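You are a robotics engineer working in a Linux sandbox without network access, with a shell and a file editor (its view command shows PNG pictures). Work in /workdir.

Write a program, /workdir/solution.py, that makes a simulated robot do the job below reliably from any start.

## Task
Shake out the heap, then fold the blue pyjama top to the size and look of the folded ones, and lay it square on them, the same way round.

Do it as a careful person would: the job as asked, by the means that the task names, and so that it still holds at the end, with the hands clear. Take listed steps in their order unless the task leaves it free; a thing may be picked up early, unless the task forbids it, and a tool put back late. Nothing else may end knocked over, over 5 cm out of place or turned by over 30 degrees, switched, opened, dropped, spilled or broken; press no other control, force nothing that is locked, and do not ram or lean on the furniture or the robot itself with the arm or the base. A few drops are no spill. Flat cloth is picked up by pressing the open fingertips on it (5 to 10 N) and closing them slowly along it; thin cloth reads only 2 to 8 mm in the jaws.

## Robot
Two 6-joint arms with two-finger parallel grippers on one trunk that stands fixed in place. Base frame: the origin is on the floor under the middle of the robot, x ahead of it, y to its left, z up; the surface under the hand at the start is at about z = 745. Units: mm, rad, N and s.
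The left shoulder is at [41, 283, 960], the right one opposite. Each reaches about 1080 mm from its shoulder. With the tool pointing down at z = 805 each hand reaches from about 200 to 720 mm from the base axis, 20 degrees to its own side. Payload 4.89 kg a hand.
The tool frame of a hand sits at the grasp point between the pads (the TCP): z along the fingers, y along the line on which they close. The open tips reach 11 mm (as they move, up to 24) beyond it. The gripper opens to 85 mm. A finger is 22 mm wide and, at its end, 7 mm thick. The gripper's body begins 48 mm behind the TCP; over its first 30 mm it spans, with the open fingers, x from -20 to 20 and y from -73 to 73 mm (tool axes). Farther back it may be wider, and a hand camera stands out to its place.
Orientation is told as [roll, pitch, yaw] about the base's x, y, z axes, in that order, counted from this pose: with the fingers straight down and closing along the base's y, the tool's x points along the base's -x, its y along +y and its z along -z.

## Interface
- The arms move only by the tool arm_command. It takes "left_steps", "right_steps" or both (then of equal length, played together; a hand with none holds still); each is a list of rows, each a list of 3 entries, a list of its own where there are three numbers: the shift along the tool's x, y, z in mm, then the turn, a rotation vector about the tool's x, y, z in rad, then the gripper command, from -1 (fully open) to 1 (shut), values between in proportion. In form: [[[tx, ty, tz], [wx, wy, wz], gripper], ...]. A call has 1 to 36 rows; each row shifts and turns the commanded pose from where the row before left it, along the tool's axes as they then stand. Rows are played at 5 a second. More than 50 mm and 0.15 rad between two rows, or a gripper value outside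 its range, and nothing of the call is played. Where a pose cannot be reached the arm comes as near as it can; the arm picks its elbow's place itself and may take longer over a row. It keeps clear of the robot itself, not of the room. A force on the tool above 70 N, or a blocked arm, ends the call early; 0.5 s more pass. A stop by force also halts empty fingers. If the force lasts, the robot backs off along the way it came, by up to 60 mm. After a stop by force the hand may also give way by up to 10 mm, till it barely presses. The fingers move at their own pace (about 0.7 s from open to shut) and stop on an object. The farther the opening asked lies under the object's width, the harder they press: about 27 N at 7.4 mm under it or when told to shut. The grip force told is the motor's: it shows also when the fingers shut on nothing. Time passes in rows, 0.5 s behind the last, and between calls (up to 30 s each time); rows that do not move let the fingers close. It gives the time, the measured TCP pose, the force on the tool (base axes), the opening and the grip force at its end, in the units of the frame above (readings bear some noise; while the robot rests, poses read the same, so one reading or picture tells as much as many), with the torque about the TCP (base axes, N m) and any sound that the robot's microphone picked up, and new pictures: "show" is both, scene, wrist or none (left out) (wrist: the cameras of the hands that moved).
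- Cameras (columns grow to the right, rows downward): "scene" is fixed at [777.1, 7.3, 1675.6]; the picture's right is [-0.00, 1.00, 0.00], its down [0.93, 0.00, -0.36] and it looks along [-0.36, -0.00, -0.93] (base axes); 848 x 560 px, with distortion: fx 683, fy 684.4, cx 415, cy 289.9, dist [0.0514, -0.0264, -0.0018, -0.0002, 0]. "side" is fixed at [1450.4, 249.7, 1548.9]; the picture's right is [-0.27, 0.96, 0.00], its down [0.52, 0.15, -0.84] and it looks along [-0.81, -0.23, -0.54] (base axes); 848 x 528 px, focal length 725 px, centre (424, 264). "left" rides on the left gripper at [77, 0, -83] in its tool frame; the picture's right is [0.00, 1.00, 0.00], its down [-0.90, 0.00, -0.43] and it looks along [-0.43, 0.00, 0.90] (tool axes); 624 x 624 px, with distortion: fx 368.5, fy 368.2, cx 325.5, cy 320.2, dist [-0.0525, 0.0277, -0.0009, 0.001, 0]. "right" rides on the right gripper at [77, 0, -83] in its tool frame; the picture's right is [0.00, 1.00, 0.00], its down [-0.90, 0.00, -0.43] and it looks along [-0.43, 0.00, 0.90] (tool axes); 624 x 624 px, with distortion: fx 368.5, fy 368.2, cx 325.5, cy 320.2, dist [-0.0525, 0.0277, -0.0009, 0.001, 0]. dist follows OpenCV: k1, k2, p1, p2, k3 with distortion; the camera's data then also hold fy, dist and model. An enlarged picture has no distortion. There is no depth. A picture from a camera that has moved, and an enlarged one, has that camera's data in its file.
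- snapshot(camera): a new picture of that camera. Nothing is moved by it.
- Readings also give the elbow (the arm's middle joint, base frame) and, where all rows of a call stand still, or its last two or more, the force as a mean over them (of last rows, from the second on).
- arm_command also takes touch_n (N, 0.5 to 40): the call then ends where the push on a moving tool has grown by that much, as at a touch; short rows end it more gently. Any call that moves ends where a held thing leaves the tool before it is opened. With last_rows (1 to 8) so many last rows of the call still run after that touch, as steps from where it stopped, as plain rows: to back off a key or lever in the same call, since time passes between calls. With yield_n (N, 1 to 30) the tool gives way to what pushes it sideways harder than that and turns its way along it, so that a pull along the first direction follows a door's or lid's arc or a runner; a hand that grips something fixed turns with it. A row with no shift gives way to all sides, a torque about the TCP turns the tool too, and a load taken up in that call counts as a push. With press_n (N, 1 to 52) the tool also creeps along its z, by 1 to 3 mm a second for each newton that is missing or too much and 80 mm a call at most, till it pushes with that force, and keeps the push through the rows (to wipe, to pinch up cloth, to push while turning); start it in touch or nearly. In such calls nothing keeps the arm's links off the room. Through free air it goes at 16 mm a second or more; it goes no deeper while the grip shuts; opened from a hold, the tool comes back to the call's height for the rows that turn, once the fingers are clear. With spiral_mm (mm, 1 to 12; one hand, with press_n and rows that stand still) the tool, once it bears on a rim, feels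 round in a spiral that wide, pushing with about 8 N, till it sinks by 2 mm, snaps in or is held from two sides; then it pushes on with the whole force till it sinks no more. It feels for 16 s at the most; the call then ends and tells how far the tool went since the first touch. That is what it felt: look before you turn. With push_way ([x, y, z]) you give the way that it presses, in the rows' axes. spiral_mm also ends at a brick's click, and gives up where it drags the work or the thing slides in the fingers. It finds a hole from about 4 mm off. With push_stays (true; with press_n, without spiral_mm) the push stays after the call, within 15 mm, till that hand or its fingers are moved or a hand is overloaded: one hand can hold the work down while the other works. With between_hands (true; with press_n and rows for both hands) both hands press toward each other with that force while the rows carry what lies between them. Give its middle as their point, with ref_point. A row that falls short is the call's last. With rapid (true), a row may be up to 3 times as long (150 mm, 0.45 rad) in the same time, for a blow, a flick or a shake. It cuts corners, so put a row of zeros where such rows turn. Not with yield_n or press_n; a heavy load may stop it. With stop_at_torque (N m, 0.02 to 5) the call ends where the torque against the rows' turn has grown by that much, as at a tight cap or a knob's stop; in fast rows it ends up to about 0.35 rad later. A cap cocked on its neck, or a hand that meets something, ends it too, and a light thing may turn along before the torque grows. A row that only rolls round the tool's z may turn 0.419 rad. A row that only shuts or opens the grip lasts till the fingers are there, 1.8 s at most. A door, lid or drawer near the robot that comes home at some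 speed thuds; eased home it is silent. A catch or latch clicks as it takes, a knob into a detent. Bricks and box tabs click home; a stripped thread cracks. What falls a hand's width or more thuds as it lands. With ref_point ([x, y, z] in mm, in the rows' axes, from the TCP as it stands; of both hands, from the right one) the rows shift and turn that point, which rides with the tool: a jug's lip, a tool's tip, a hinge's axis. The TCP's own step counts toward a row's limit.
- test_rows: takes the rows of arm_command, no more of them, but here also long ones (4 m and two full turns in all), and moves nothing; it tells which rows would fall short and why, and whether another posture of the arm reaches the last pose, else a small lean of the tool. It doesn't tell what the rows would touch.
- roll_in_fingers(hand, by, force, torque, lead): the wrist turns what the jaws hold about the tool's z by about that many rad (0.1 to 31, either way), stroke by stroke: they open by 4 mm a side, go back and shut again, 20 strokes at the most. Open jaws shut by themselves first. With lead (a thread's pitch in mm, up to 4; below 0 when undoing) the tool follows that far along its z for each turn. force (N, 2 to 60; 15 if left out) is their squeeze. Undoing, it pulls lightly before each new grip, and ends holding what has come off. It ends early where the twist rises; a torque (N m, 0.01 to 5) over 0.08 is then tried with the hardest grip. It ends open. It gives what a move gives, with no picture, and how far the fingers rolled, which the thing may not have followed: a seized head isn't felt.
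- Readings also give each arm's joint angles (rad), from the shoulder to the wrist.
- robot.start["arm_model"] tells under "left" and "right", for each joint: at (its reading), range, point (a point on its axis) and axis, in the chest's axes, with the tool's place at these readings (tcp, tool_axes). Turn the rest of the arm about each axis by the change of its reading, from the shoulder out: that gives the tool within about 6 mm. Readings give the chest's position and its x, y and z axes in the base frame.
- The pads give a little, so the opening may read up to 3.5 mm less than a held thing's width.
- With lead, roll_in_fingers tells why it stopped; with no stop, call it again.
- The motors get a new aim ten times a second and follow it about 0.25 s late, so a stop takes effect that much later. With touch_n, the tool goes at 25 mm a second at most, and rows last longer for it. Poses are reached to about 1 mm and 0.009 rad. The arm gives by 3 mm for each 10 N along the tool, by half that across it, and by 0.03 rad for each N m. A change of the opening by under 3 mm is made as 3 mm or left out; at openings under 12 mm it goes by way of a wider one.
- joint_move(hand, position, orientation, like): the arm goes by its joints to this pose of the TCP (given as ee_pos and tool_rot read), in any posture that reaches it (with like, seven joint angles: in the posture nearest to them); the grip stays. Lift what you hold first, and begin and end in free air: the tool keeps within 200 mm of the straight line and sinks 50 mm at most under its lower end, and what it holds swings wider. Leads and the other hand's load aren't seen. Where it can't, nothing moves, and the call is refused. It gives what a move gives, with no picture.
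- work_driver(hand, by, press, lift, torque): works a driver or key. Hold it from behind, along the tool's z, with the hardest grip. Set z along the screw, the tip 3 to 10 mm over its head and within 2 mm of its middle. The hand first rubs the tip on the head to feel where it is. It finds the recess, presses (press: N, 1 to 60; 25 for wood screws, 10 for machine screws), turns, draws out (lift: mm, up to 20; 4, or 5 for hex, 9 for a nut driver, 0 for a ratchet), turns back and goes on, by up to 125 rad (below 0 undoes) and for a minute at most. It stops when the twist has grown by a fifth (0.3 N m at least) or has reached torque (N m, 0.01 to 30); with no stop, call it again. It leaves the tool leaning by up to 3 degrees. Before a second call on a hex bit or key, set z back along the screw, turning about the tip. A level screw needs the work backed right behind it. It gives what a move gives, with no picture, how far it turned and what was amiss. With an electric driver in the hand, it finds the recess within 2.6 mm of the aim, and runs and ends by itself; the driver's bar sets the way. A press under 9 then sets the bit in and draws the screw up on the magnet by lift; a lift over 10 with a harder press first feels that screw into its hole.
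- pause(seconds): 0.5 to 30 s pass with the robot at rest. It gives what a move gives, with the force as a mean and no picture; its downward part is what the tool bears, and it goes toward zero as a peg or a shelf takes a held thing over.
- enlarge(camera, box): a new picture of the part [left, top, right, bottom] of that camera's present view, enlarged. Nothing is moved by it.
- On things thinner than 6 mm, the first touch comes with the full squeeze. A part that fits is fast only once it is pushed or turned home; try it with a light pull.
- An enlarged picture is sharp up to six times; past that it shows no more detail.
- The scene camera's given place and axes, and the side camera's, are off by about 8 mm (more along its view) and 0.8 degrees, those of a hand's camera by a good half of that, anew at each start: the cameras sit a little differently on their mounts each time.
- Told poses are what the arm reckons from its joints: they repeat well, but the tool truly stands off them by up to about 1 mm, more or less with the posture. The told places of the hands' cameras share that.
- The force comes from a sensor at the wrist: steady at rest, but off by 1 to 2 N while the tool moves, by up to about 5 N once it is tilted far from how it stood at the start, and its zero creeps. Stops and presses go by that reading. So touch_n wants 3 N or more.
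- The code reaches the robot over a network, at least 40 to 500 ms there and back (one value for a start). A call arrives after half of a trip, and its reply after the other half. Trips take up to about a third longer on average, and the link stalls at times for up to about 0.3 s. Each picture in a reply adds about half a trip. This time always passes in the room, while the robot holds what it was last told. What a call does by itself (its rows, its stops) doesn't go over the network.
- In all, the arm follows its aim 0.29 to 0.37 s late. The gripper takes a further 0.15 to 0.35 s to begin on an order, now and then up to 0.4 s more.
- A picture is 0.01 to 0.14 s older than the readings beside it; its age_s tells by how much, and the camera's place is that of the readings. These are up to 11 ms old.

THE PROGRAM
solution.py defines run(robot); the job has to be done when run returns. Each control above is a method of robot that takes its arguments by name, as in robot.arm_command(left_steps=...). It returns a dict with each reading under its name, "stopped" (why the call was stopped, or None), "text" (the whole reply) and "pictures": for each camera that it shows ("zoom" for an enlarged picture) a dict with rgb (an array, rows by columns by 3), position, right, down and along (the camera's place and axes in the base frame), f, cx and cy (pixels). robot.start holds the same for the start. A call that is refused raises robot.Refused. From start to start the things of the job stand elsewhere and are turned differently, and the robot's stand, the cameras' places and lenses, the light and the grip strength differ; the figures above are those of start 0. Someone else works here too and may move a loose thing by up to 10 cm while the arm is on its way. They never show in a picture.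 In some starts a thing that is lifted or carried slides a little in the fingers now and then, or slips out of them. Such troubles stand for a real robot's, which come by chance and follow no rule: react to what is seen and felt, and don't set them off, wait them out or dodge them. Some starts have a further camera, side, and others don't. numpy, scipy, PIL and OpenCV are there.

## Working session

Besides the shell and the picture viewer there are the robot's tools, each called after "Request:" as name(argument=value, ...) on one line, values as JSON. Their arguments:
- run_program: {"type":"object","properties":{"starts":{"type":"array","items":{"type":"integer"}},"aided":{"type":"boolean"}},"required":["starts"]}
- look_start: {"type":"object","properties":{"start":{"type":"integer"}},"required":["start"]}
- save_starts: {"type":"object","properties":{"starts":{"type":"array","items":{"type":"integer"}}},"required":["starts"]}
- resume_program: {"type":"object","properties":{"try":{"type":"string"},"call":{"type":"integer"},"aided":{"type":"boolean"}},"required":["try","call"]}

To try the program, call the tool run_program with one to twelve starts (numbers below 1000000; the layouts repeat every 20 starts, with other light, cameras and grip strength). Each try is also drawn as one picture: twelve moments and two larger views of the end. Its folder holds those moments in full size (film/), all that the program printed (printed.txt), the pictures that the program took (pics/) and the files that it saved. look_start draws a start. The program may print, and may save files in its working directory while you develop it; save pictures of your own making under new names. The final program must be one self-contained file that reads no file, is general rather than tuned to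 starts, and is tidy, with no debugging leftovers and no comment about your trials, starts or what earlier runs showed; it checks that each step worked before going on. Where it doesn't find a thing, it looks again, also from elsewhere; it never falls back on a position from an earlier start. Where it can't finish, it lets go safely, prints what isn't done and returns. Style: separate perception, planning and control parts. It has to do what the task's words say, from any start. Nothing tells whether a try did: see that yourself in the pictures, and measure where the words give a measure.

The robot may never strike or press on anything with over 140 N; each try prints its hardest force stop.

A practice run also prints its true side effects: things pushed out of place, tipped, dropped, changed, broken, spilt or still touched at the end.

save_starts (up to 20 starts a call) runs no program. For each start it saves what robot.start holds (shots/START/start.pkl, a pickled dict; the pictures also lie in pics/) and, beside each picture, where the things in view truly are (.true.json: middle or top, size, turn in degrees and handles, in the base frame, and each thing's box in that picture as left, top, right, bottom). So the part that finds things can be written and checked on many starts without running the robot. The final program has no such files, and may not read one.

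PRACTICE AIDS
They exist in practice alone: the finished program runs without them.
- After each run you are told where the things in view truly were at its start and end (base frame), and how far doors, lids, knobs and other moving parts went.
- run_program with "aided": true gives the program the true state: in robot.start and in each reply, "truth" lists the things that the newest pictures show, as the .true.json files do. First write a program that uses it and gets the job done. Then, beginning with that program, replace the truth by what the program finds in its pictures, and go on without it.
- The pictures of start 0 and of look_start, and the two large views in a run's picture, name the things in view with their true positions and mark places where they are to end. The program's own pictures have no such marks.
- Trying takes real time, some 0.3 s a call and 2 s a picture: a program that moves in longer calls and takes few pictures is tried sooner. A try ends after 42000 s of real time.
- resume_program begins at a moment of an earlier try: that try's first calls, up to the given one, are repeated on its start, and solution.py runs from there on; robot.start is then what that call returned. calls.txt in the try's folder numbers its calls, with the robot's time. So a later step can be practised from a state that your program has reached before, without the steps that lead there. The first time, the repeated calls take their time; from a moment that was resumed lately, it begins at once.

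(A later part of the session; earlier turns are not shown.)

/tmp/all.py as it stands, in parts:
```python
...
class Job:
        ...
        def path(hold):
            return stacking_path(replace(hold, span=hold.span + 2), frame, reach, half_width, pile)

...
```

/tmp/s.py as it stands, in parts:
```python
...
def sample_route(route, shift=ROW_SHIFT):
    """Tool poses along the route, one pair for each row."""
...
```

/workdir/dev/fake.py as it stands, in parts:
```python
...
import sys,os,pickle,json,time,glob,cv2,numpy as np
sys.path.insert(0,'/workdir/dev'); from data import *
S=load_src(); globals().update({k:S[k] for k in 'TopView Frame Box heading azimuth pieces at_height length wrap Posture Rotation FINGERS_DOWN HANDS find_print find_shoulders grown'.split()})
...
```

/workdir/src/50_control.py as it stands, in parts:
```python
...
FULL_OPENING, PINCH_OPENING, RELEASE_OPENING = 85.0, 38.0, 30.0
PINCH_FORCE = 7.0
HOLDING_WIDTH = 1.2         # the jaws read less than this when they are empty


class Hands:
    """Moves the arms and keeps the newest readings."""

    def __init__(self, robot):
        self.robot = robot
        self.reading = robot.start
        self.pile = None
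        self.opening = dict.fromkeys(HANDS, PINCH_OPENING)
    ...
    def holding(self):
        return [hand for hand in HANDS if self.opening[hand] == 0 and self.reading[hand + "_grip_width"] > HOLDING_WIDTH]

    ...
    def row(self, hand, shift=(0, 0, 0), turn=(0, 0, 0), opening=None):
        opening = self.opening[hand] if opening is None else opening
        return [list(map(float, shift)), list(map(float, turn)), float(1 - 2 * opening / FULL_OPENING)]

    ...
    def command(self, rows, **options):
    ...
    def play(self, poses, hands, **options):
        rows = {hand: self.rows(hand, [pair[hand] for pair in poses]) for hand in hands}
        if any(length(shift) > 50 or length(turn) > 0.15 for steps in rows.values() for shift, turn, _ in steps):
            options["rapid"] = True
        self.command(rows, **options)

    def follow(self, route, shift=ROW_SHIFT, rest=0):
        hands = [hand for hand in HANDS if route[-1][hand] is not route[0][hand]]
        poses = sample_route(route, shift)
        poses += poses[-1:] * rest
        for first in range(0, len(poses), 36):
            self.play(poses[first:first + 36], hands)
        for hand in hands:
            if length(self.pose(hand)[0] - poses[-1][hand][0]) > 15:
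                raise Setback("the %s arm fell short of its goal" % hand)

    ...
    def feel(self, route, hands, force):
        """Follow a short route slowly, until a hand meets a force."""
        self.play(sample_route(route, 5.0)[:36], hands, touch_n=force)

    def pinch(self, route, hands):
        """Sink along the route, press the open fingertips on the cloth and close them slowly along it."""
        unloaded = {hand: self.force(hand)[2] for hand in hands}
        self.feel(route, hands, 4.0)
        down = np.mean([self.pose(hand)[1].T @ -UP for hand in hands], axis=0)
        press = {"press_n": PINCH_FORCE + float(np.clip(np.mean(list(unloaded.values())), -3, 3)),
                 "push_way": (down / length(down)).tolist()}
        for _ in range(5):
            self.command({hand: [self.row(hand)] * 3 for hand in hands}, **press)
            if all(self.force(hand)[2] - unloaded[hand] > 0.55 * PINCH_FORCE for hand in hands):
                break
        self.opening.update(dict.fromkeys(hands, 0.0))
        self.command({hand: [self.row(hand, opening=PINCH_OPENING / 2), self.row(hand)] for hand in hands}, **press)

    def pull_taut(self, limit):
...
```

Request:
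run_program(starts=[162,163,170,186,196,187,176,168,173,181,193,198], aided=true)

```text
start 162: the program ran to its end; ended at 44 s after 36 calls; force stops 0; side effects: pyjama top is still touched; picture: runs/014_start162/film.png
truly, at the start (base frame, mm): blue pyjama top middle [743.0, -206.0, 777.0], its own corners (two of the hem, then the upper outer ends) [[672.0, -156.0, 747.0], [740.0, -198.0, 746.0], [707.0, -310.0, 746.0], [755.0, -113.0, 746.0]], the middle of its top edge [786.0, -289.0, 747.0], 21% lying open; folded pyjama top middle [544.0, 21.0, 776.0], turned 143.0 degrees; folded pyjama top middle [536.0, 20.0, 755.0], turned 140.0 degrees
truly, at the end (base frame, mm): blue pyjama top middle [742.0, -199.0, 779.0], its own corners (two of the hem, then the upper outer ends) [[671.0, -155.0, 747.0], [736.0, -197.0, 746.0], [709.0, -311.0, 778.0], [760.0, -101.0, 777.0]], the middle of its top edge [785.0, -269.0, 747.0], 23% lying open; folded pyjama top middle [544.0, 21.0, 776.0], turned 143.0 degrees; folded pyjama top middle [536.0, 20.0, 755.0], turned 140.0 degrees

start 163: the program ran to its end; ended at 50 s after 36 calls; force stops 0; side effects: pyjama top is still touched; picture: runs/014_start163/film.png
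truly, at the start (base frame, mm): blue pyjama top middle [727.0, -224.0, 777.0], its own corners (two of the hem, then the upper outer ends) [[690.0, -248.0, 746.0], [711.0, -199.0, 747.0], [799.0, -135.0, 746.0], [739.0, -289.0, 746.0]], the middle of its top edge [754.0, -201.0, 789.0], 20% lying open; folded pyjama top middle [594.0, -14.0, 776.0], turned 147.0 degrees; folded pyjama top middle [586.0, -16.0, 755.0], turned 144.0 degrees
truly, at the end (base frame, mm): blue pyjama top middle [721.0, -230.0, 777.0], its own corners (two of the hem, then the upper outer ends) [[669.0, -262.0, 747.0], [708.0, -200.0, 747.0], [800.0, -144.0, 798.0], [726.0, -305.0, 746.0]], the middle of its top edge [774.0, -192.0, 784.0], 23% lying open; folded pyjama top middle [594.0, -14.0, 776.0], turned 147.0 degrees; folded pyjama top middle [586.0, -16.0, 755.0], turned 144.0 degrees

start 170: the program ran to its end; ended at 42 s after 37 calls; force stops 0; side effects: pyjama top is still touched; picture: runs/014_start170/film.png
truly, at the start (base frame, mm): blue pyjama top middle [672.0, -277.0, 777.0], its own corners (two of the hem, then the upper outer ends) [[601.0, -227.0, 747.0], [669.0, -268.0, 746.0], [636.0, -380.0, 746.0], [684.0, -184.0, 746.0]], the middle of its top edge [716.0, -360.0, 747.0], 21% lying open; folded pyjama top middle [438.0, -58.0, 776.0], turned 134.0 degrees; folded pyjama top middle [430.0, -59.0, 755.0], turned 131.0 degrees
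truly, at the end (base frame, mm): blue pyjama top middle [672.0, -269.0, 779.0], its own corners (two of the hem, then the upper outer ends) [[600.0, -226.0, 747.0], [665.0, -268.0, 746.0], [646.0, -387.0, 783.0], [691.0, -149.0, 772.0]], the middle of its top edge [714.0, -337.0, 747.0], 24% lying open; folded pyjama top middle [438.0, -58.0, 776.0], turned 134.0 degrees; folded pyjama top middle [430.0, -59.0, 755.0], turned 131.0 degrees

start 186: the program ran to its end; ended at 42 s after 36 calls; force stops 0; side effects: pyjama top is still touched; picture: runs/014_start186/film.png
truly, at the start (base frame, mm): blue pyjama top middle [743.0, -206.0, 777.0], its own corners (two of the hem, then the upper outer ends) [[672.0, -156.0, 747.0], [740.0, -198.0, 746.0], [707.0, -310.0, 746.0], [755.0, -113.0, 746.0]], the middle of its top edge [786.0, -289.0, 747.0], 21% lying open; folded pyjama top middle [559.0, 8.0, 776.0], turned 125.0 degrees; folded pyjama top middle [550.0, 9.0, 755.0], turned 122.0 degrees
truly, at the end (base frame, mm): blue pyjama top middle [744.0, -201.0, 779.0], its own corners (two of the hem, then the upper outer ends) [[671.0, -155.0, 747.0], [736.0, -198.0, 746.0], [713.0, -310.0, 786.0], [762.0, -85.0, 762.0]], the middle of its top edge [787.0, -272.0, 747.0], 24% lying open; folded pyjama top middle [559.0, 8.0, 776.0], turned 125.0 degrees; folded pyjama top middle [550.0, 9.0, 755.0], turned 122.0 degrees

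start 196: the program ran to its end; ended at 45 s after 37 calls; force stops 0; side effects: pyjama top is still touched; picture: runs/014_start196/film.png
truly, at the start (base frame, mm): blue pyjama top middle [778.0, -242.0, 777.0], its own corners (two of the hem, then the upper outer ends) [[707.0, -192.0, 747.0], [775.0, -233.0, 746.0], [742.0, -345.0, 746.0], [790.0, -149.0, 746.0]], the middle of its top edge [822.0, -325.0, 747.0], 21% lying open; folded pyjama top middle [607.0, -49.0, 776.0], turned 125.0 degrees; folded pyjama top middle [599.0, -48.0, 755.0], turned 122.0 degrees
truly, at the end (base frame, mm): blue pyjama top middle [777.0, -237.0, 779.0], its own corners (two of the hem, then the upper outer ends) [[707.0, -190.0, 747.0], [771.0, -234.0, 746.0], [754.0, -348.0, 786.0], [794.0, -141.0, 790.0]], the middle of its top edge [823.0, -308.0, 747.0], 23% lying open; folded pyjama top middle [607.0, -49.0, 776.0], turned 125.0 degrees; folded pyjama top middle [599.0, -48.0, 755.0], turned 122.0 degrees

start 187: the program ran to its end; ended at 48 s after 37 calls; force stops 0; side effects: pyjama top is still touched; picture: runs/014_start187/film.png
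truly, at the start (base frame, mm): blue pyjama top middle [728.0, -218.0, 777.0], its own corners (two of the hem, then the upper outer ends) [[799.0, -268.0, 747.0], [731.0, -227.0, 746.0], [764.0, -114.0, 746.0], [716.0, -311.0, 746.0]], the middle of its top edge [684.0, -135.0, 747.0], 20% lying open; folded pyjama top middle [566.0, 38.0, 776.0], turned 147.0 degrees; folded pyjama top middle [558.0, 36.0, 755.0], turned 145.0 degrees
truly, at the end (base frame, mm): blue pyjama top middle [729.0, -225.0, 778.0], its own corners (two of the hem, then the upper outer ends) [[800.0, -269.0, 747.0], [734.0, -226.0, 746.0], [759.0, -115.0, 787.0], [715.0, -336.0, 752.0]], the middle of its top edge [687.0, -155.0, 747.0], 23% lying open; folded pyjama top middle [566.0, 38.0, 776.0], turned 147.0 degrees; folded pyjama top middle [558.0, 36.0, 755.0], turned 145.0 degrees

start 176: the program ran to its end; ended at 49 s after 36 calls; force stops 0; side effects: pyjama top is still touched; picture: runs/014_start176/film.png
truly, at the start (base frame, mm): blue pyjama top middle [778.0, -241.0, 777.0], its own corners (two of the hem, then the upper outer ends) [[707.0, -192.0, 747.0], [775.0, -233.0, 746.0], [742.0, -345.0, 746.0], [790.0, -149.0, 746.0]], the middle of its top edge [822.0, -325.0, 747.0], 21% lying open; folded pyjama top middle [607.0, -49.0, 776.0], turned 125.0 degrees; folded pyjama top middle [599.0, -48.0, 755.0], turned 122.0 degrees
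truly, at the end (base frame, mm): blue pyjama top middle [768.0, -235.0, 777.0], its own corners (two of the hem, then the upper outer ends) [[700.0, -183.0, 747.0], [764.0, -230.0, 747.0], [750.0, -347.0, 779.0], [773.0, -119.0, 746.0]], the middle of its top edge [824.0, -317.0, 747.0], 23% lying open; folded pyjama top middle [607.0, -49.0, 776.0], turned 125.0 degrees; folded pyjama top middle [599.0, -48.0, 755.0], turned 122.0 degrees

start 168: the program ran to its end; ended at 43 s after 36 calls; force stops 0; side effects: pyjama top is still touched; picture: runs/014_start168/film.png
truly, at the start (base frame, mm): blue pyjama top middle [728.0, -289.0, 777.0], its own corners (two of the hem, then the upper outer ends) [[799.0, -339.0, 747.0], [731.0, -297.0, 746.0], [764.0, -185.0, 746.0], [716.0, -381.0, 746.0]], the middle of its top edge [684.0, -206.0, 747.0], 20% lying open; folded pyjama top middle [565.0, -16.0, 776.0], turned 142.0 degrees; folded pyjama top middle [557.0, -18.0, 755.0], turned 139.0 degrees
truly, at the end (base frame, mm): blue pyjama top middle [729.0, -297.0, 778.0], its own corners (two of the hem, then the upper outer ends) [[800.0, -340.0, 747.0], [735.0, -297.0, 747.0], [754.0, -185.0, 798.0], [706.0, -401.0, 752.0]], the middle of its top edge [689.0, -225.0, 747.0], 23% lying open; folded pyjama top middle [565.0, -16.0, 776.0], turned 142.0 degrees; folded pyjama top middle [557.0, -18.0, 755.0], turned 139.0 degrees

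start 173: the program ran to its end; ended at 57 s after 38 calls; force stops 0; side effects: pyjama top is still touched; picture: runs/014_start173/film.png
truly, at the start (base frame, mm): blue pyjama top middle [707.0, -312.0, 777.0], its own corners (two of the hem, then the upper outer ends) [[636.0, -263.0, 747.0], [704.0, -304.0, 746.0], [672.0, -416.0, 746.0], [719.0, -220.0, 746.0]], the middle of its top edge [751.0, -395.0, 747.0], 21% lying open; folded pyjama top middle [536.0, -105.0, 776.0], turned 140.0 degrees; folded pyjama top middle [528.0, -106.0, 755.0], turned 138.0 degrees
truly, at the end (base frame, mm): blue pyjama top middle [707.0, -305.0, 779.0], its own corners (two of the hem, then the upper outer ends) [[636.0, -261.0, 747.0], [701.0, -303.0, 746.0], [676.0, -418.0, 778.0], [722.0, -202.0, 780.0]], the middle of its top edge [751.0, -378.0, 747.0], 23% lying open; folded pyjama top middle [536.0, -105.0, 776.0], turned 140.0 degrees; folded pyjama top middle [528.0, -106.0, 755.0], turned 138.0 degrees

start 181: the program ran to its end; ended at 39 s after 35 calls; force stops 0; side effects: pyjama top is still touched; picture: runs/014_start181/film.png
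truly, at the start (base frame, mm): blue pyjama top middle [743.0, -206.0, 777.0], its own corners (two of the hem, then the upper outer ends) [[672.0, -156.0, 747.0], [740.0, -198.0, 746.0], [707.0, -310.0, 746.0], [755.0, -113.0, 746.0]], the middle of its top edge [786.0, -289.0, 747.0], 21% lying open; folded pyjama top middle [581.0, -45.0, 776.0], turned 123.0 degrees; folded pyjama top middle [573.0, -43.0, 755.0], turned 120.0 degrees
truly, at the end (base frame, mm): blue pyjama top middle [742.0, -198.0, 778.0], its own corners (two of the hem, then the upper outer ends) [[671.0, -155.0, 747.0], [737.0, -197.0, 746.0], [724.0, -314.0, 788.0], [756.0, -95.0, 765.0]], the middle of its top edge [786.0, -272.0, 747.0], 23% lying open; folded pyjama top middle [581.0, -45.0, 776.0], turned 123.0 degrees; folded pyjama top middle [573.0, -43.0, 755.0], turned 120.0 degrees

start 193: the program ran to its end; ended at 52 s after 37 calls; force stops 0; side effects: pyjama top is still touched; picture: runs/014_start193/film.png
truly, at the start (base frame, mm): blue pyjama top middle [707.0, -312.0, 777.0], its own corners (two of the hem, then the upper outer ends) [[637.0, -262.0, 747.0], [704.0, -304.0, 746.0], [672.0, -416.0, 746.0], [719.0, -220.0, 746.0]], the middle of its top edge [751.0, -395.0, 747.0], 21% lying open; folded pyjama top middle [536.0, -104.0, 776.0], turned 140.0 degrees; folded pyjama top middle [528.0, -106.0, 755.0], turned 138.0 degrees
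truly, at the end (base frame, mm): blue pyjama top middle [707.0, -304.0, 779.0], its own corners (two of the hem, then the upper outer ends) [[636.0, -261.0, 747.0], [702.0, -302.0, 746.0], [678.0, -416.0, 778.0], [717.0, -196.0, 777.0]], the middle of its top edge [750.0, -377.0, 747.0], 23% lying open; folded pyjama top middle [536.0, -104.0, 776.0], turned 140.0 degrees; folded pyjama top middle [528.0, -106.0, 755.0], turned 138.0 degrees

start 198: the program ran to its end; ended at 54 s after 37 calls; force stops 0; side effects: pyjama top is still touched; picture: runs/014_start198/film.png
truly, at the start (base frame, mm): blue pyjama top middle [814.0, -271.0, 777.0], its own corners (two of the hem, then the upper outer ends) [[851.0, -247.0, 746.0], [830.0, -296.0, 747.0], [743.0, -359.0, 746.0], [802.0, -206.0, 746.0]], the middle of its top edge [788.0, -294.0, 789.0], 19% lying open; folded pyjama top middle [597.0, -28.0, 776.0], turned 142.0 degrees; folded pyjama top middle [589.0, -30.0, 755.0], turned 139.0 degrees
truly, at the end (base frame, mm): blue pyjama top middle [807.0, -265.0, 779.0], its own corners (two of the hem, then the upper outer ends) [[852.0, -246.0, 746.0], [830.0, -296.0, 747.0], [746.0, -358.0, 798.0], [811.0, -179.0, 746.0]], the middle of its top edge [750.0, -291.0, 778.0], 21% lying open; folded pyjama top middle [597.0, -28.0, 776.0], turned 142.0 degrees; folded pyjama top middle [589.0, -30.0, 755.0], turned 139.0 degrees
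```

```bash
cd /workdir; grep -h "^   c " runs/014_*/log.txt | grep -v " 3 plain" | cut -d'|' -f1 | sort -s -k2,2 | cut -c1-150; grep -h "^   c . 3 plain" runs/014_*/log.txt | cut -d'|' -f1 | sort -s -k2,2 | cut -c1-150
```

```text
   c A 6 press dt 2.7 real 306 l:z773.6 F7.9 w5.6 f15.0 r:z772.2 F6.0 w3.6 f23.9  
   c A 6 press dt 2.1 real 220 l:z773.3 F5.8 w3.2 f33.3 r:z772.2 F9.0 w3.7 f32.3  
   c A 6 press dt 2.5 real 257 l:z772.9 F7.2 w4.9 f8.0 r:z772.1 F7.0 w3.8 f25.5  
   c A 6 press dt 2.6 real 263 l:z772.9 F8.4 w5.5 f15.5 r:z771.3 F6.5 w3.6 f21.0  
   c B 8 press dt 3.3 real 355 l:z774.5 F7.1 w3.3 f40.7 r:z781.4 F8.0 w1.7 f40.4  
   c B 8 press dt 3.9 real 444 l:z773.1 F6.9 w3.1 f26.9 r:z774.1 F6.6 w5.9 f15.2  
   c B 8 press dt 4.0 real 371 l:z772.5 F7.2 w3.7 f36.6 r:z773.1 F6.7 w4.1 f23.0  
   c B 8 press dt 4.3 real 415 l:z773.8 F7.8 w4.3 f15.2 r:z771.8 F6.9 w4.1 f25.7  
   c C 2 press dt 1.9 real 190 l:z772.3 F8.5 w4.4 f24.2 r:z771.6 F10.3 w4.4 f7.2  
   c C 4 press dt 1.6 real 168 l:z772.4 F7.7 w4.4 f24.6 r:z771.6 F8.5 w4.4 f7.6  
   c C 2 press dt 1.7 real 183 l:z773.8 F9.0 w3.6 f18.3 r:z771.8 F7.6 w3.6 f42.2  
   c C 4 press dt 1.5 real 181 l:z774.0 F7.1 w3.1 f31.7 r:z771.9 F7.2 w3.6 f41.6  
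   c C 2 press dt 2.5 real 250 l:z773.7 F8.3 w4.0 f38.6 r:z772.1 F8.0 w3.6 f24.4  
   c C 4 press dt 1.8 real 188 l:z773.8 F6.8 w4.0 f39.1 r:z772.1 F6.4 w3.6 f38.8  
   c C 2 press dt 2.9 real 299 l:z776.2 F7.7 w7.7 f30.3 r:z774.0 F9.0 w6.7 f24.6  
   c C 4 press dt 1.7 real 115 l:z776.4 F6.5 w7.7 f30.8 r:z774.3 F6.1 w6.7 f24.2  
   c D 8 plain dt 3.2 real 325 l:z776.2 F8.0 w5.9 f24.7 r:z780.6 F6.1 w5.9 f30.8  
   c D 8 plain dt 2.5 real 256 l:z775.7 F5.3 w3.9 f32.2 r:z771.6 F6.4 w3.7 f33.1  
   c D 8 plain dt 2.9 real 313 l:z774.0 F7.3 w4.9 f27.5 r:z772.5 F6.6 w4.9 f4.4  
   c D 8 plain dt 3.1 real 310 l:z774.3 F7.1 w2.9 f34.9 r:z771.8 F6.0 w4.0 f11.3  
   c E 2 press dt 3.5 real 320 l:z771.9 F7.6 w3.9 f5.3 r:z772.9 F7.8 w4.8 f7.2  
   c E 2 plain dt 1.1 real 106 l:z772.0 F4.6 w3.1 f26.9 r:z773.3 F4.1 w3.6 f27.6  
   c E 2 press dt 3.4 real 364 l:z772.4 F6.9 w4.4 f18.7 r:z771.7 F6.9 w3.6 f13.6  
   c E 2 plain dt 1.6 real 178 l:z772.6 F4.2 w3.6 f42.1 r:z771.9 F3.2 w3.1 f41.9  
   c E 2 press dt 2.5 real 252 l:z774.6 F5.7 w5.7 f13.2 r:z772.2 F6.9 w4.3 f8.0  
   c E 2 plain dt 1.2 real 129 l:z774.9 F3.8 w5.1 f25.6 r:z772.3 F5.1 w4.3 f7.8  
   c E 2 press dt 3.2 real 333 l:z774.2 F7.5 w3.6 f3.8 r:z771.3 F6.7 w5.3 f9.5  
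   c E 2 plain dt 1.8 real 181 l:z774.5 F5.0 w2.9 f20.9 r:z771.7 F2.9 w4.1 f20.9  
   c F 1 press dt 2.4 real 221 l:z773.0 F7.1 w12.0 f1.8 r:z772.0 F7.9 w13.3 f1.3  
   c F 6 plain dt 2.3 real 230 l:z772.8 F7.2 w4.0 f39.0 r:z771.9 F6.6 w3.6 f38.7  
   c F 1 press dt 1.9 real 175 l:z772.8 F6.9 w11.6 f2.4 r:z771.0 F8.6 w12.7 f2.0  
   c F 6 plain dt 2.5 real 245 l:z772.7 F7.4 w4.0 f34.8 r:z771.0 F6.9 w4.8 f3.6  
   c F 1 press dt 2.0 real 198 l:z773.2 F6.4 w11.6 f0.7 r:z773.9 F6.7 w11.2 f1.6  
   c F 6 plain dt 2.0 real 207 l:z773.0 F6.9 w3.7 f12.9 r:z773.7 F8.5 w5.1 f37.5  
   c F 1 press dt 2.1 real 237 l:z779.7 F7.5 w12.0 f4.1 r:z774.9 F7.9 w11.2 f2.1  
   c F 6 plain dt 2.7 real 324 l:z780.0 F7.8 w3.5 f43.8 r:z774.5 F6.5 w3.5 f44.1  
   c A 3 plain dt 1.4 real 152 l:z813.7 F0.1 w5.6 f14.9 r:z813.8 F-0.9 w3.6 f24.0  
   c A 3 plain dt 1.5 real 150 l:z814.8 F0.2 w3.2 f32.6 r:z813.4 F0.3 w3.7 f32.8  
   c A 3 plain dt 1.3 real 117 l:z813.5 F-0.3 w4.5 f6.2 r:z813.6 F0.3 w3.8 f26.3  
   c A 3 plain dt 1.3 real 123 l:z812.8 F-0.3 w5.3 f14.5 r:z812.7 F-0.2 w3.1 f20.8  
   c B 3 plain dt 1.5 real 125 l:z815.3 F0.7 w2.6 f41.1 r:z822.8 F-0.6 w1.7 f41.3  
   c B 3 plain dt 1.4 real 136 l:z812.5 F-0.3 w3.1 f26.5 r:z815.6 F-1.3 w5.9 f14.5  
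   c B 3 plain dt 1.3 real 122 l:z813.2 F-0.3 w3.7 f36.8 r:z814.4 F-0.3 w4.1 f22.2  
   c B 3 plain dt 2.0 real 161 l:z816.0 F-0.1 w4.1 f25.8 r:z813.1 F-0.2 w3.5 f26.1  
   c C 3 plain dt 1.4 real 130 l:z814.0 F0.0 w4.1 f23.4 r:z812.9 F-0.3 w4.1 f6.6  
   c C 3 plain dt 1.2 real 141 l:z814.9 F-0.6 w2.7 f31.2 r:z813.9 F-0.5 w3.6 f41.5  
   c C 3 plain dt 1.7 real 154 l:z814.7 F0.1 w4.0 f38.8 r:z813.5 F-0.8 w3.6 f38.6  
   c C 3 plain dt 1.4 real 59 l:z816.6 F-1.5 w7.2 f28.7 r:z815.2 F-1.2 w6.7 f24.0  
   c D 3 plain dt 1.5 real 123 l:z816.7 F0.3 w5.9 f24.0 r:z822.3 F-0.6 w5.6 f29.0  
   c D 3 plain dt 1.5 real 137 l:z817.1 F-0.6 w3.9 f32.8 r:z813.5 F0.0 w3.7 f33.0  
   c D 3 plain dt 1.3 real 116 l:z814.2 F-0.7 w4.5 f26.3 r:z814.3 F0.2 w4.5 f3.5  
   c D 3 plain dt 1.4 real 144 l:z815.7 F-0.5 w2.9 f34.7 r:z813.5 F0.0 w4.0 f9.9  
   c E 3 plain dt 1.3 real 105 l:z814.2 F-0.7 w3.1 f26.5 r:z816.4 F-1.1 w3.6 f26.8  
   c E 3 plain dt 1.3 real 101 l:z815.1 F-0.8 w3.6 f41.9 r:z815.7 F0.0 w3.1 f41.3  
   c E 3 plain dt 1.4 real 149 l:z818.2 F-0.5 w5.1 f26.0 r:z815.4 F-0.1 w4.3 f7.6  
   c E 3 plain dt 1.3 real 129 l:z816.4 F-1.1 w2.4 f21.0 r:z815.2 F-0.7 w4.1 f21.1  
   c F 3 plain dt 1.6 real 109 l:z813.0 F0.1 w4.0 f38.6 r:z813.0 F-0.7 w3.6 f38.6  
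   c F 3 plain dt 1.9 real 167 l:z813.1 F-0.3 w4.0 f35.0 r:z812.3 F-0.4 w3.2 f34.4  
   c F 3 plain dt 1.6 real 166 l:z813.9 F-0.4 w3.1 f11.8 r:z815.3 F-0.3 w5.1 f36.9  
   c F 3 plain dt 2.4 real 227 l:z820.2 F-1.4 w3.5 f43.5 r:z814.5 F-0.6 w3.2 f43.6  
```

```bash
cd /workdir; cp -r src old/src_013; cat dev/sub.py; python3 - <<'EOF'
import sys; sys.path.insert(0,'/workdir/dev')
p='/workdir/src/50_control.py'; s=open(p).read()
def rep(a,b):
    global s
    assert s.count(a)==1,a
    s=s.replace(a,b)
rep('''HOLDING_WIDTH = 1.2         # the jaws read less than this when they are empty
''','''HOLDING_WIDTH = 1.2         # the jaws read less than this when they are empty
CLOSING_RAMP = (28.0, 19.0, 10.0, 0.0, 0.0, 0.0, 0.0)
FREE_ROWS, CLOTH_ROWS = 36, 16      # the most rows in a call; with cloth the grip is checked more often


def in_parts(items, most):
    """The items in as few even parts as can be."""
    bounds = np.linspace(0, len(items), -(-len(items) // most) + 1).round().astype(int)
    return [items[start:end] for start, end in zip(bounds, bounds[1:])]
''')
rep('''        for first in range(0, len(poses), 36):
            self.play(poses[first:first + 36], hands)
''','''        for part in in_parts(poses, CLOTH_ROWS if self.holding() else FREE_ROWS):
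            self.play(part, hands)
''')
rep('''        self.play(sample_route(route, 5.0)[:36], hands, touch_n=force)
''','''        for part in in_parts(sample_route(route, 5.0), CLOTH_ROWS):
            self.play(part, hands, touch_n=force)
            if self.reading["stopped"]:
                return
''')
rep('''        self.command({hand: [self.row(hand, opening=PINCH_OPENING / 2), self.row(hand)] for hand in hands}, **press)
''','''        # The tips rock by a millimetre as they close, as a row that stands still would wait for the full squeeze.
        self.command({hand: [self.row(hand, ((-1) ** i, 0, 0), opening=opening) for i, opening in enumerate(CLOSING_RAMP)]
                      for hand in hands}, **press)
''')
open(p,'w').write(s)
EOF
cat dev/t8.py; python3 dev/t8.py 013 5 380 198 181 168 193 173 && ls -la /tmp/m.png; grep -h "touch_n" runs/013_start198/log.txt | cut -c1-220
```

```text
def sub(path,*pairs):
    s=open(path).read()
    for a,b in pairs:
        assert s.count(a)==1,(path,a,s.count(a)); s=s.replace(a,b)
    open(path,'w').write(s)
def between(path,a,b,new):
    s=open(path).read(); i=s.index(a); j=s.index(b,i) if b else len(s); open(path,'w').write(s[:i]+new+s[j:])
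"rows of looks per run, with the grasps that were taken"
import sys,re; sys.path.insert(0,'dev')
from t6 import *
rows=[]; N=int(sys.argv[2]); size=int(sys.argv[3])
for k in sys.argv[4:]:
    run=f'{sys.argv[1]}_start{k}'; L=open(f'runs/{run}/log.txt').read().split('\n'); ims=[]
    for n,d in looks(run+'/*look.pkl'):
        t=blue(d['truth'])
        if t['lies_open']<0.25 and not os.environ.get('HEAP'): continue
        g,P=garment_of(d); im=draw(g,'',g.shoulders(),680); px=px_of(g.views[1])
        for i,c in enumerate(t['own_corners']+[t['neck']]): cv2.putText(im,'HHSSN'[i],tuple(np.add(px(c),(-8,8)).tolist()),0,.9,(0,255,255),2)
        i=[j for j,l in enumerate(L) if l.startswith(n.split('/')[1])][0]; tk=[l for l in L[i:i+4] if l.startswith('TAKE')]
        if tk: p=[px(np.array(x[0],float)) for x in eval(tk[0][5:]).values()]; cv2.line(im,p[0],p[-1],(0,128,255),3)
        im=im[50:630,50:630].copy(); cv2.putText(im,f"{k}/{n.split('/')[1][:2]} {g.openness:.2f}",(3,570),0,1,(0,0,0),5); cv2.putText(im,f"{k}/{n.split('/')[1][:2]} {g.openness:.2f}",(3,570),0,1,(255,255,255),2)
        ims.append(cv2.resize(im,(size,size),interpolation=cv2.INTER_AREA))
    rows+=ims
sheet(rows,N)
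-rw-r--r-- 1 agent agent 2611855 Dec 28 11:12 /tmp/m.png
   t 34.0 514 11 touch_n l:[785, -184, 780] F[-0.6, 1.1, 4.2] w38.4 f0.2 r:[746, -356, 778] F[-0.2, 0.3, 1.1] w38.1 f0.1 
   t 47.9 1687 29 touch_n l:[893, 153, 1158] F[-0.4, 0.0, -1.5] w3.5 f44.0 r:[819, -160, 1159] F[0.6, 1.1, -0.6] w3.5 f43.4 stopped in row 17 (left hand): the force on the tool changed by as much as was asked; the 
   t 82.7 2497 11 touch_n l:[679, -139, 777] F[0.4, 0.1, 0.1] w38.4 f0.0 r:[833, -311, 777] F[0.2, 0.4, 0.2] w38.4 f0.0 
   t 124.4 3454 11 touch_n l:[717, -186, 778] F[0.3, 0.4, -0.2] w37.6 f0.0 r:[767, -424, 777] F[0.0, 0.0, 0.4] w38.4 f0.1 
   t 139.5 4017 22 touch_n l:[829, 140, 1157] F[0.5, -1.1, -1.0] w3.5 f13.0 r:[886, -143, 1157] F[0.1, 1.9, -0.6] w3.2 f12.2 stopped in row 7 (right hand): the force on the tool changed by as much as was asked; the 
   t 168.6 4542 11 touch_n l:[685, -219, 778] F[0.6, 0.1, -0.2] w38.4 f0.0 r:[812, -450, 777] F[0.2, 0.5, 0.4] w38.4 f0.0 
   t 183.7 5092 6 touch_n l:[793, 124, 1172] F[1.2, -2.0, -0.8] w3.2 f43.3 r:[919, -128, 1170] F[-1.2, 2.1, 0.1] w4.0 f13.6 stopped in row 4 (right hand): the force on the tool changed by as much as was asked; the 
   t 214.7 5600 11 touch_n l:[711, -110, 778] F[0.4, 0.3, 0.3] w38.1 f0.0 r:[919, -472, 778] F[-0.2, 0.0, -0.1] w38.1 f0.0 
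   t 233.2 6261 16 touch_n l:[749, 198, 1156] F[1.4, -1.5, -0.8] w3.2 f44.1 r:[968, -202, 1153] F[-0.2, 1.9, -0.1] w2.9 f43.7 
```

View /tmp/m.png

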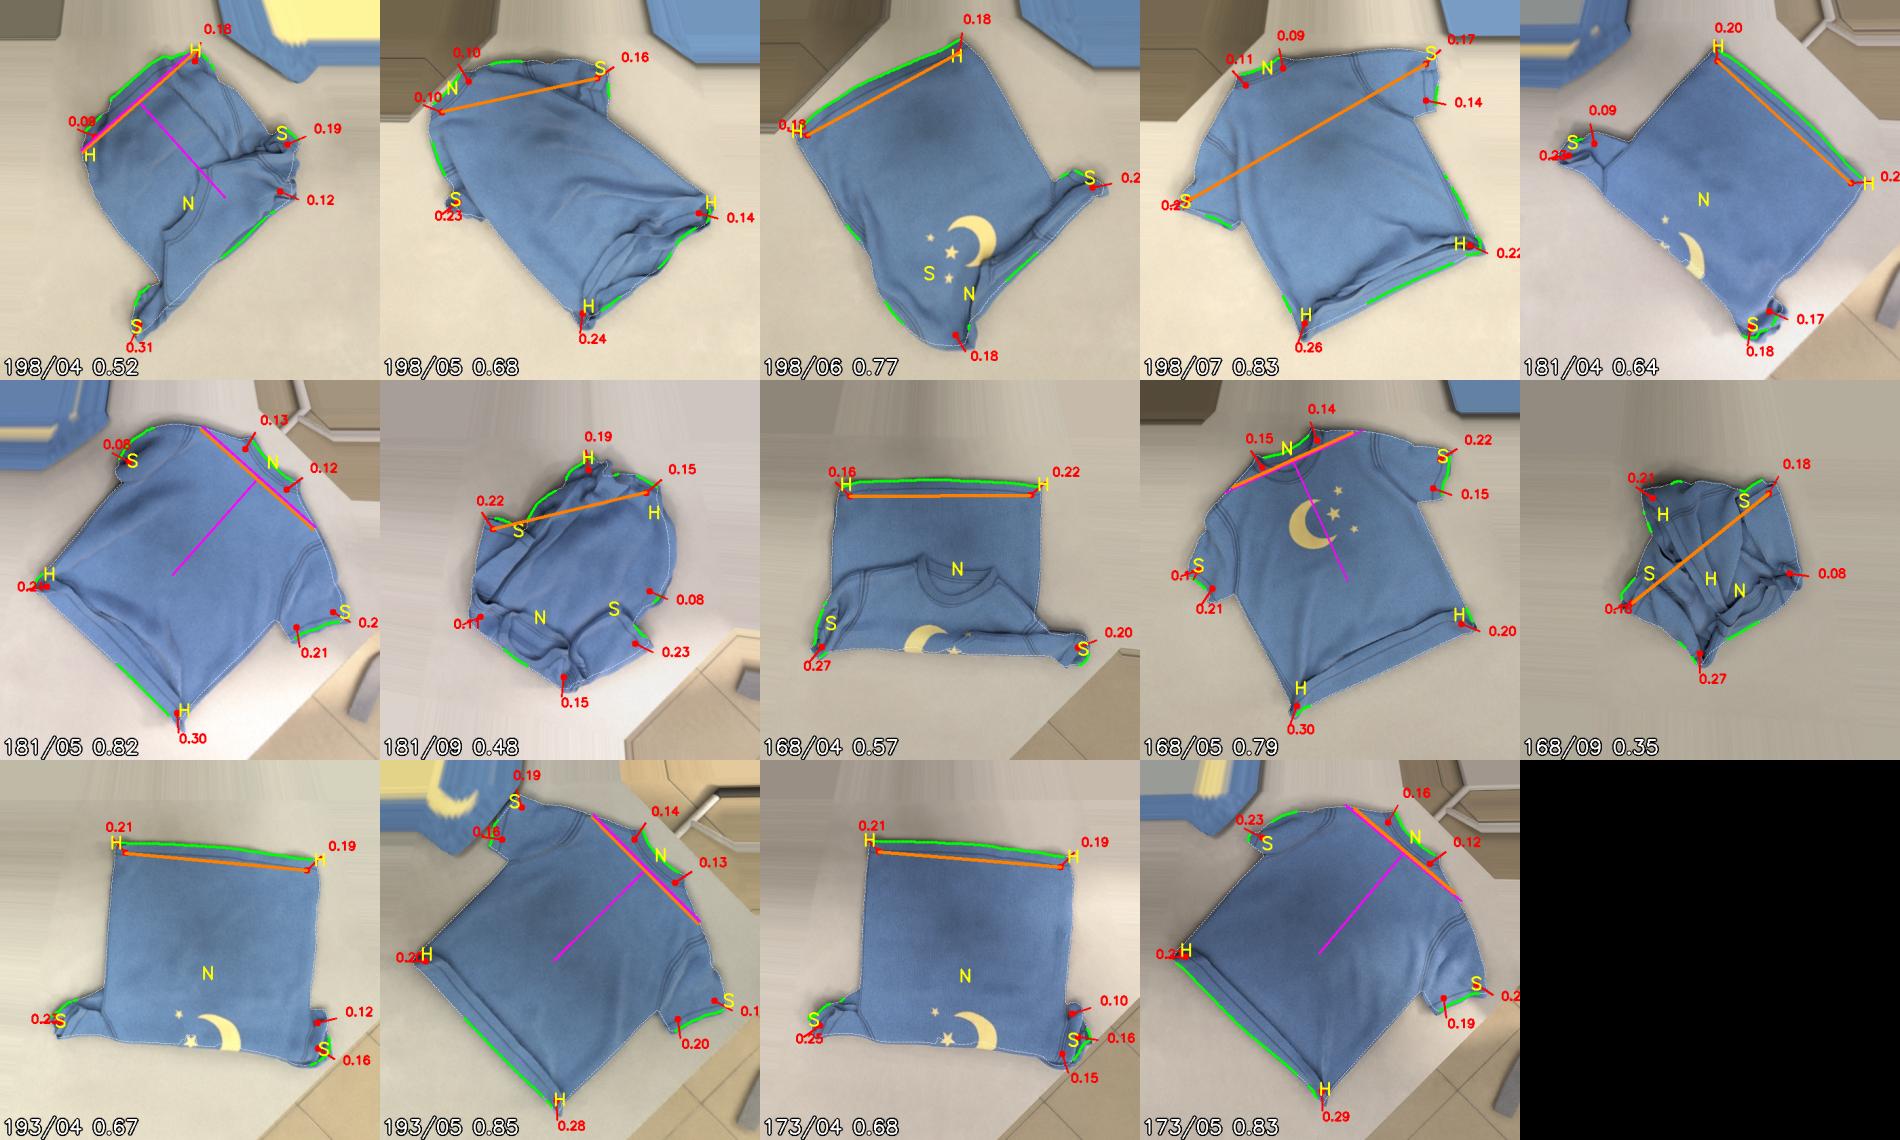

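```bash
cd /workdir; cat dev/t6.py dev/data.py; cat src/20_see.py
```

```text
import sys; sys.path.insert(0,'dev')
from t4 import *
def garment_of(d,half=False):
    P=Box(**d['pile']); return Garment(d['zoom'],d['centre'],d['z'],P if d['z']<790 else None),P
def px_of(v): return lambda p:tuple(((np.asarray(p)[:2]-v.corner)/v.step)[::-1].astype(int).tolist())
if __name__=='__main__':
  ims=[]
  for n,d in looks(sys.argv[1]):
    g,P=garment_of(d); im=draw(g,n[4:],g.shoulders(),680); px=px_of(g.views[1]); t=blue(d['truth'])
    for i,c in enumerate(t['own_corners']): cv2.putText(im,'HHSS'[i],tuple(np.add(px(c),(-6,6)).tolist()),0,.6,(0,255,255),2)
    opts=corner_grasps(g,P,[])
    for o,col in zip(opts[:2],((0,255,0),(255,128,0))):
        p=[px(x.point) for x in o[0].values()]; cv2.line(im,p[0],p[-1],col,2)
    r=int(sys.argv[2]) if len(sys.argv)>2 else 340; im=im[340-r:340+r,340-r:340+r].copy(); cv2.putText(im,n[4:],(3,22),0,.7,(0,0,0),2)
    ims.append(cv2.resize(im,(380,380),interpolation=cv2.INTER_AREA))
  sheet(ims,4)
import pickle,glob,os,numpy as np
def blue(truth): return [x for x in truth if x['name'].startswith('blue')][0]
def looks(pattern):
    for f in sorted(glob.glob('/workdir/runs/'+pattern)):
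        d=pickle.load(open(f,'rb'))
        yield f[14:-4],d
def load_src(*names):
    ns={}
    files=sorted(glob.glob('/workdir/src/*.py'))
    for f in files: exec(compile(open(f).read(),f,'exec'),ns)
    return ns


# ---------------------------------------------------------------------------
# Perception: pictures redrawn as seen from above
# ---------------------------------------------------------------------------

CLOTH_Z = TABLE_Z + 6
FINGER_SLOPE = 0.08         # below this line of sight a hand camera may see its own fingers


def project(picture, points):
    """Columns and rows of points in a picture, and their slope below its axis."""
    offset = np.asarray(points, float) - picture["position"]
    depth = np.maximum(offset @ picture["along"], 1e-3)
    x, y = (np.clip(offset @ picture[axis] / depth, -1.5, 1.5) for axis in ("right", "down"))
    k1, k2, p1, p2, k3 = np.zeros(5) if picture.get("dist") is None else picture["dist"]
    r2 = x * x + y * y
    gain = 1 + r2 * (k1 + r2 * (k2 + r2 * k3))
    return (picture["cx"] + picture["f"] * (x * gain + 2 * p1 * x * y + p2 * (r2 + 2 * x * x)),
            picture["cy"] + picture.get("fy", picture["f"]) * (y * gain + p1 * (r2 + 2 * y * y) + 2 * p2 * x * y), y)


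def shifted(picture, offset):
    """The picture with its camera's place moved along the picture's right and down."""
    return {**picture, "position": picture["position"] + offset @ np.array([picture["right"], picture["down"]])}


def blur(layer, sigma):
    return cv2.GaussianBlur(layer.astype(np.float32), (0, 0), sigma)


def disc(radius):
    return cv2.getStructuringElement(cv2.MORPH_ELLIPSE, (2 * int(radius) + 1,) * 2)


def grown(mask, radius):
    return cv2.dilate(mask.astype(np.uint8), disc(radius)) > 0


def opened(mask, radius):
    return cv2.morphologyEx(mask.astype(np.uint8), cv2.MORPH_OPEN, disc(radius)) > 0


def pieces(mask, least):
    """The connected parts of a mask with at least so many cells, the largest first."""
    count, labels, stats, _ = cv2.connectedComponentsWithStats(mask.astype(np.uint8))
    areas = stats[:, cv2.CC_STAT_AREA]
    return [labels == i for i in sorted(range(1, count), key=lambda i: -areas[i]) if areas[i] >= least]


class TopView:
    """A hand camera's picture on a level square grid; rows run along x and columns along y."""

    def __init__(self, picture, centre, radius, z, step=1.0):
        self.picture, self.z, self.step = picture, z, step
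        self.corner = np.asarray(centre[:2], float) - radius
        self.grid = self.corner + step * np.indices((int(2 * radius / step),) * 2).transpose(1, 2, 0)
        rgb = np.asarray(picture["rgb"], np.float32)
        columns, rows, slope = project(picture, at_height(self.grid, z))
        self.pixels = columns.astype(np.float32), rows.astype(np.float32)
        self.seen = ((columns > 1) & (rows > 1) & (columns < rgb.shape[1] - 2) & (rows < rgb.shape[0] - 2)
                     & (slope < FINGER_SLOPE))
        self.shade = self.redraw(np.log(rgb.sum(-1) + 20))
        red, green, blue = self.redraw(blur(rgb, 0.8)).transpose(2, 0, 1)
        total = red + green + blue + 20
        self.tint = (blue - (red + green) / 2) / total
        pale = self.seen & (np.abs(self.tint) < 0.08)
        if pale.any():
            self.tint -= np.median(self.tint[pale & (total >= np.median(total[pale]))])
        self.blue = self.seen & (self.tint > 0.075) & (blue - green > 0.3 * (blue - red)) & (total > 70)
        self.yellow = self.seen & (self.tint < -0.075)
        self.light = self.seen & ~self.blue & (self.shade > np.median(self.shade[self.blue]) if self.blue.any() else False)

    def redraw(self, layer):
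        return cv2.remap(layer, *self.pixels, cv2.INTER_LINEAR, borderMode=cv2.BORDER_REPLICATE)

    @cached_property
    def curvature(self):
        smooth = blur(self.shade, 1.2)
        return [blur(cv2.Sobel(smooth, -1, *order) / 4, 1.0) for order in ((0, 2), (1, 1), (2, 0))]

    def line_strength(self, points, normals):
        """From 0 to 1: how plainly a thin dark line, square to the normals, runs through the points."""
        xx, xy, yy = (self.sample(layer, points) for layer in self.curvature)
        x, y = normals[..., 0], normals[..., 1]
        across = xx * x * x + 2 * xy * x * y + yy * y * y
        return np.clip((across - np.abs(xx + yy - across) - 0.002) / 0.012, 0, 1)

    def sample(self, layer, points):
        cells = (np.asarray(points)[..., :2] - self.corner) / self.step
        return ndimage.map_coordinates(np.asarray(layer, np.float32), np.moveaxis(cells, -1, 0), order=1)

    def middle(self, mask):
        return self.grid[mask].mean(0)

    def area(self, mask):
        return float(mask.sum()) * self.step ** 2

    def cloth(self):
        """Blue cloth together with the print on it."""
        blue = opened(self.blue, 2 / self.step)
        bays = cv2.morphologyEx(blue.astype(np.uint8), cv2.MORPH_CLOSE, disc(24 / self.step)) > 0
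        joined = cv2.morphologyEx((blue | (bays & self.yellow)).astype(np.uint8), cv2.MORPH_CLOSE, disc(2 / self.step))
        return ndimage.binary_fill_holes(joined)

    def hidden_by(self, box, margin):
        """The cells that a block standing on the table covers in this picture."""
        camera = self.picture["position"]
        corners = np.concatenate([at_height(box.corners(margin), z) for z in (TABLE_Z, box.top)])
        shadow = camera + (corners - camera) * ((camera[2] - self.z) / (camera[2] - corners[:, 2:]))
        cells = np.round((shadow[:, :2] - self.corner) / self.step).astype(np.int32)[:, ::-1]
        return cv2.fillConvexPoly(np.zeros(self.seen.shape, np.uint8), cv2.convexHull(cells.copy()), 1) > 0
```

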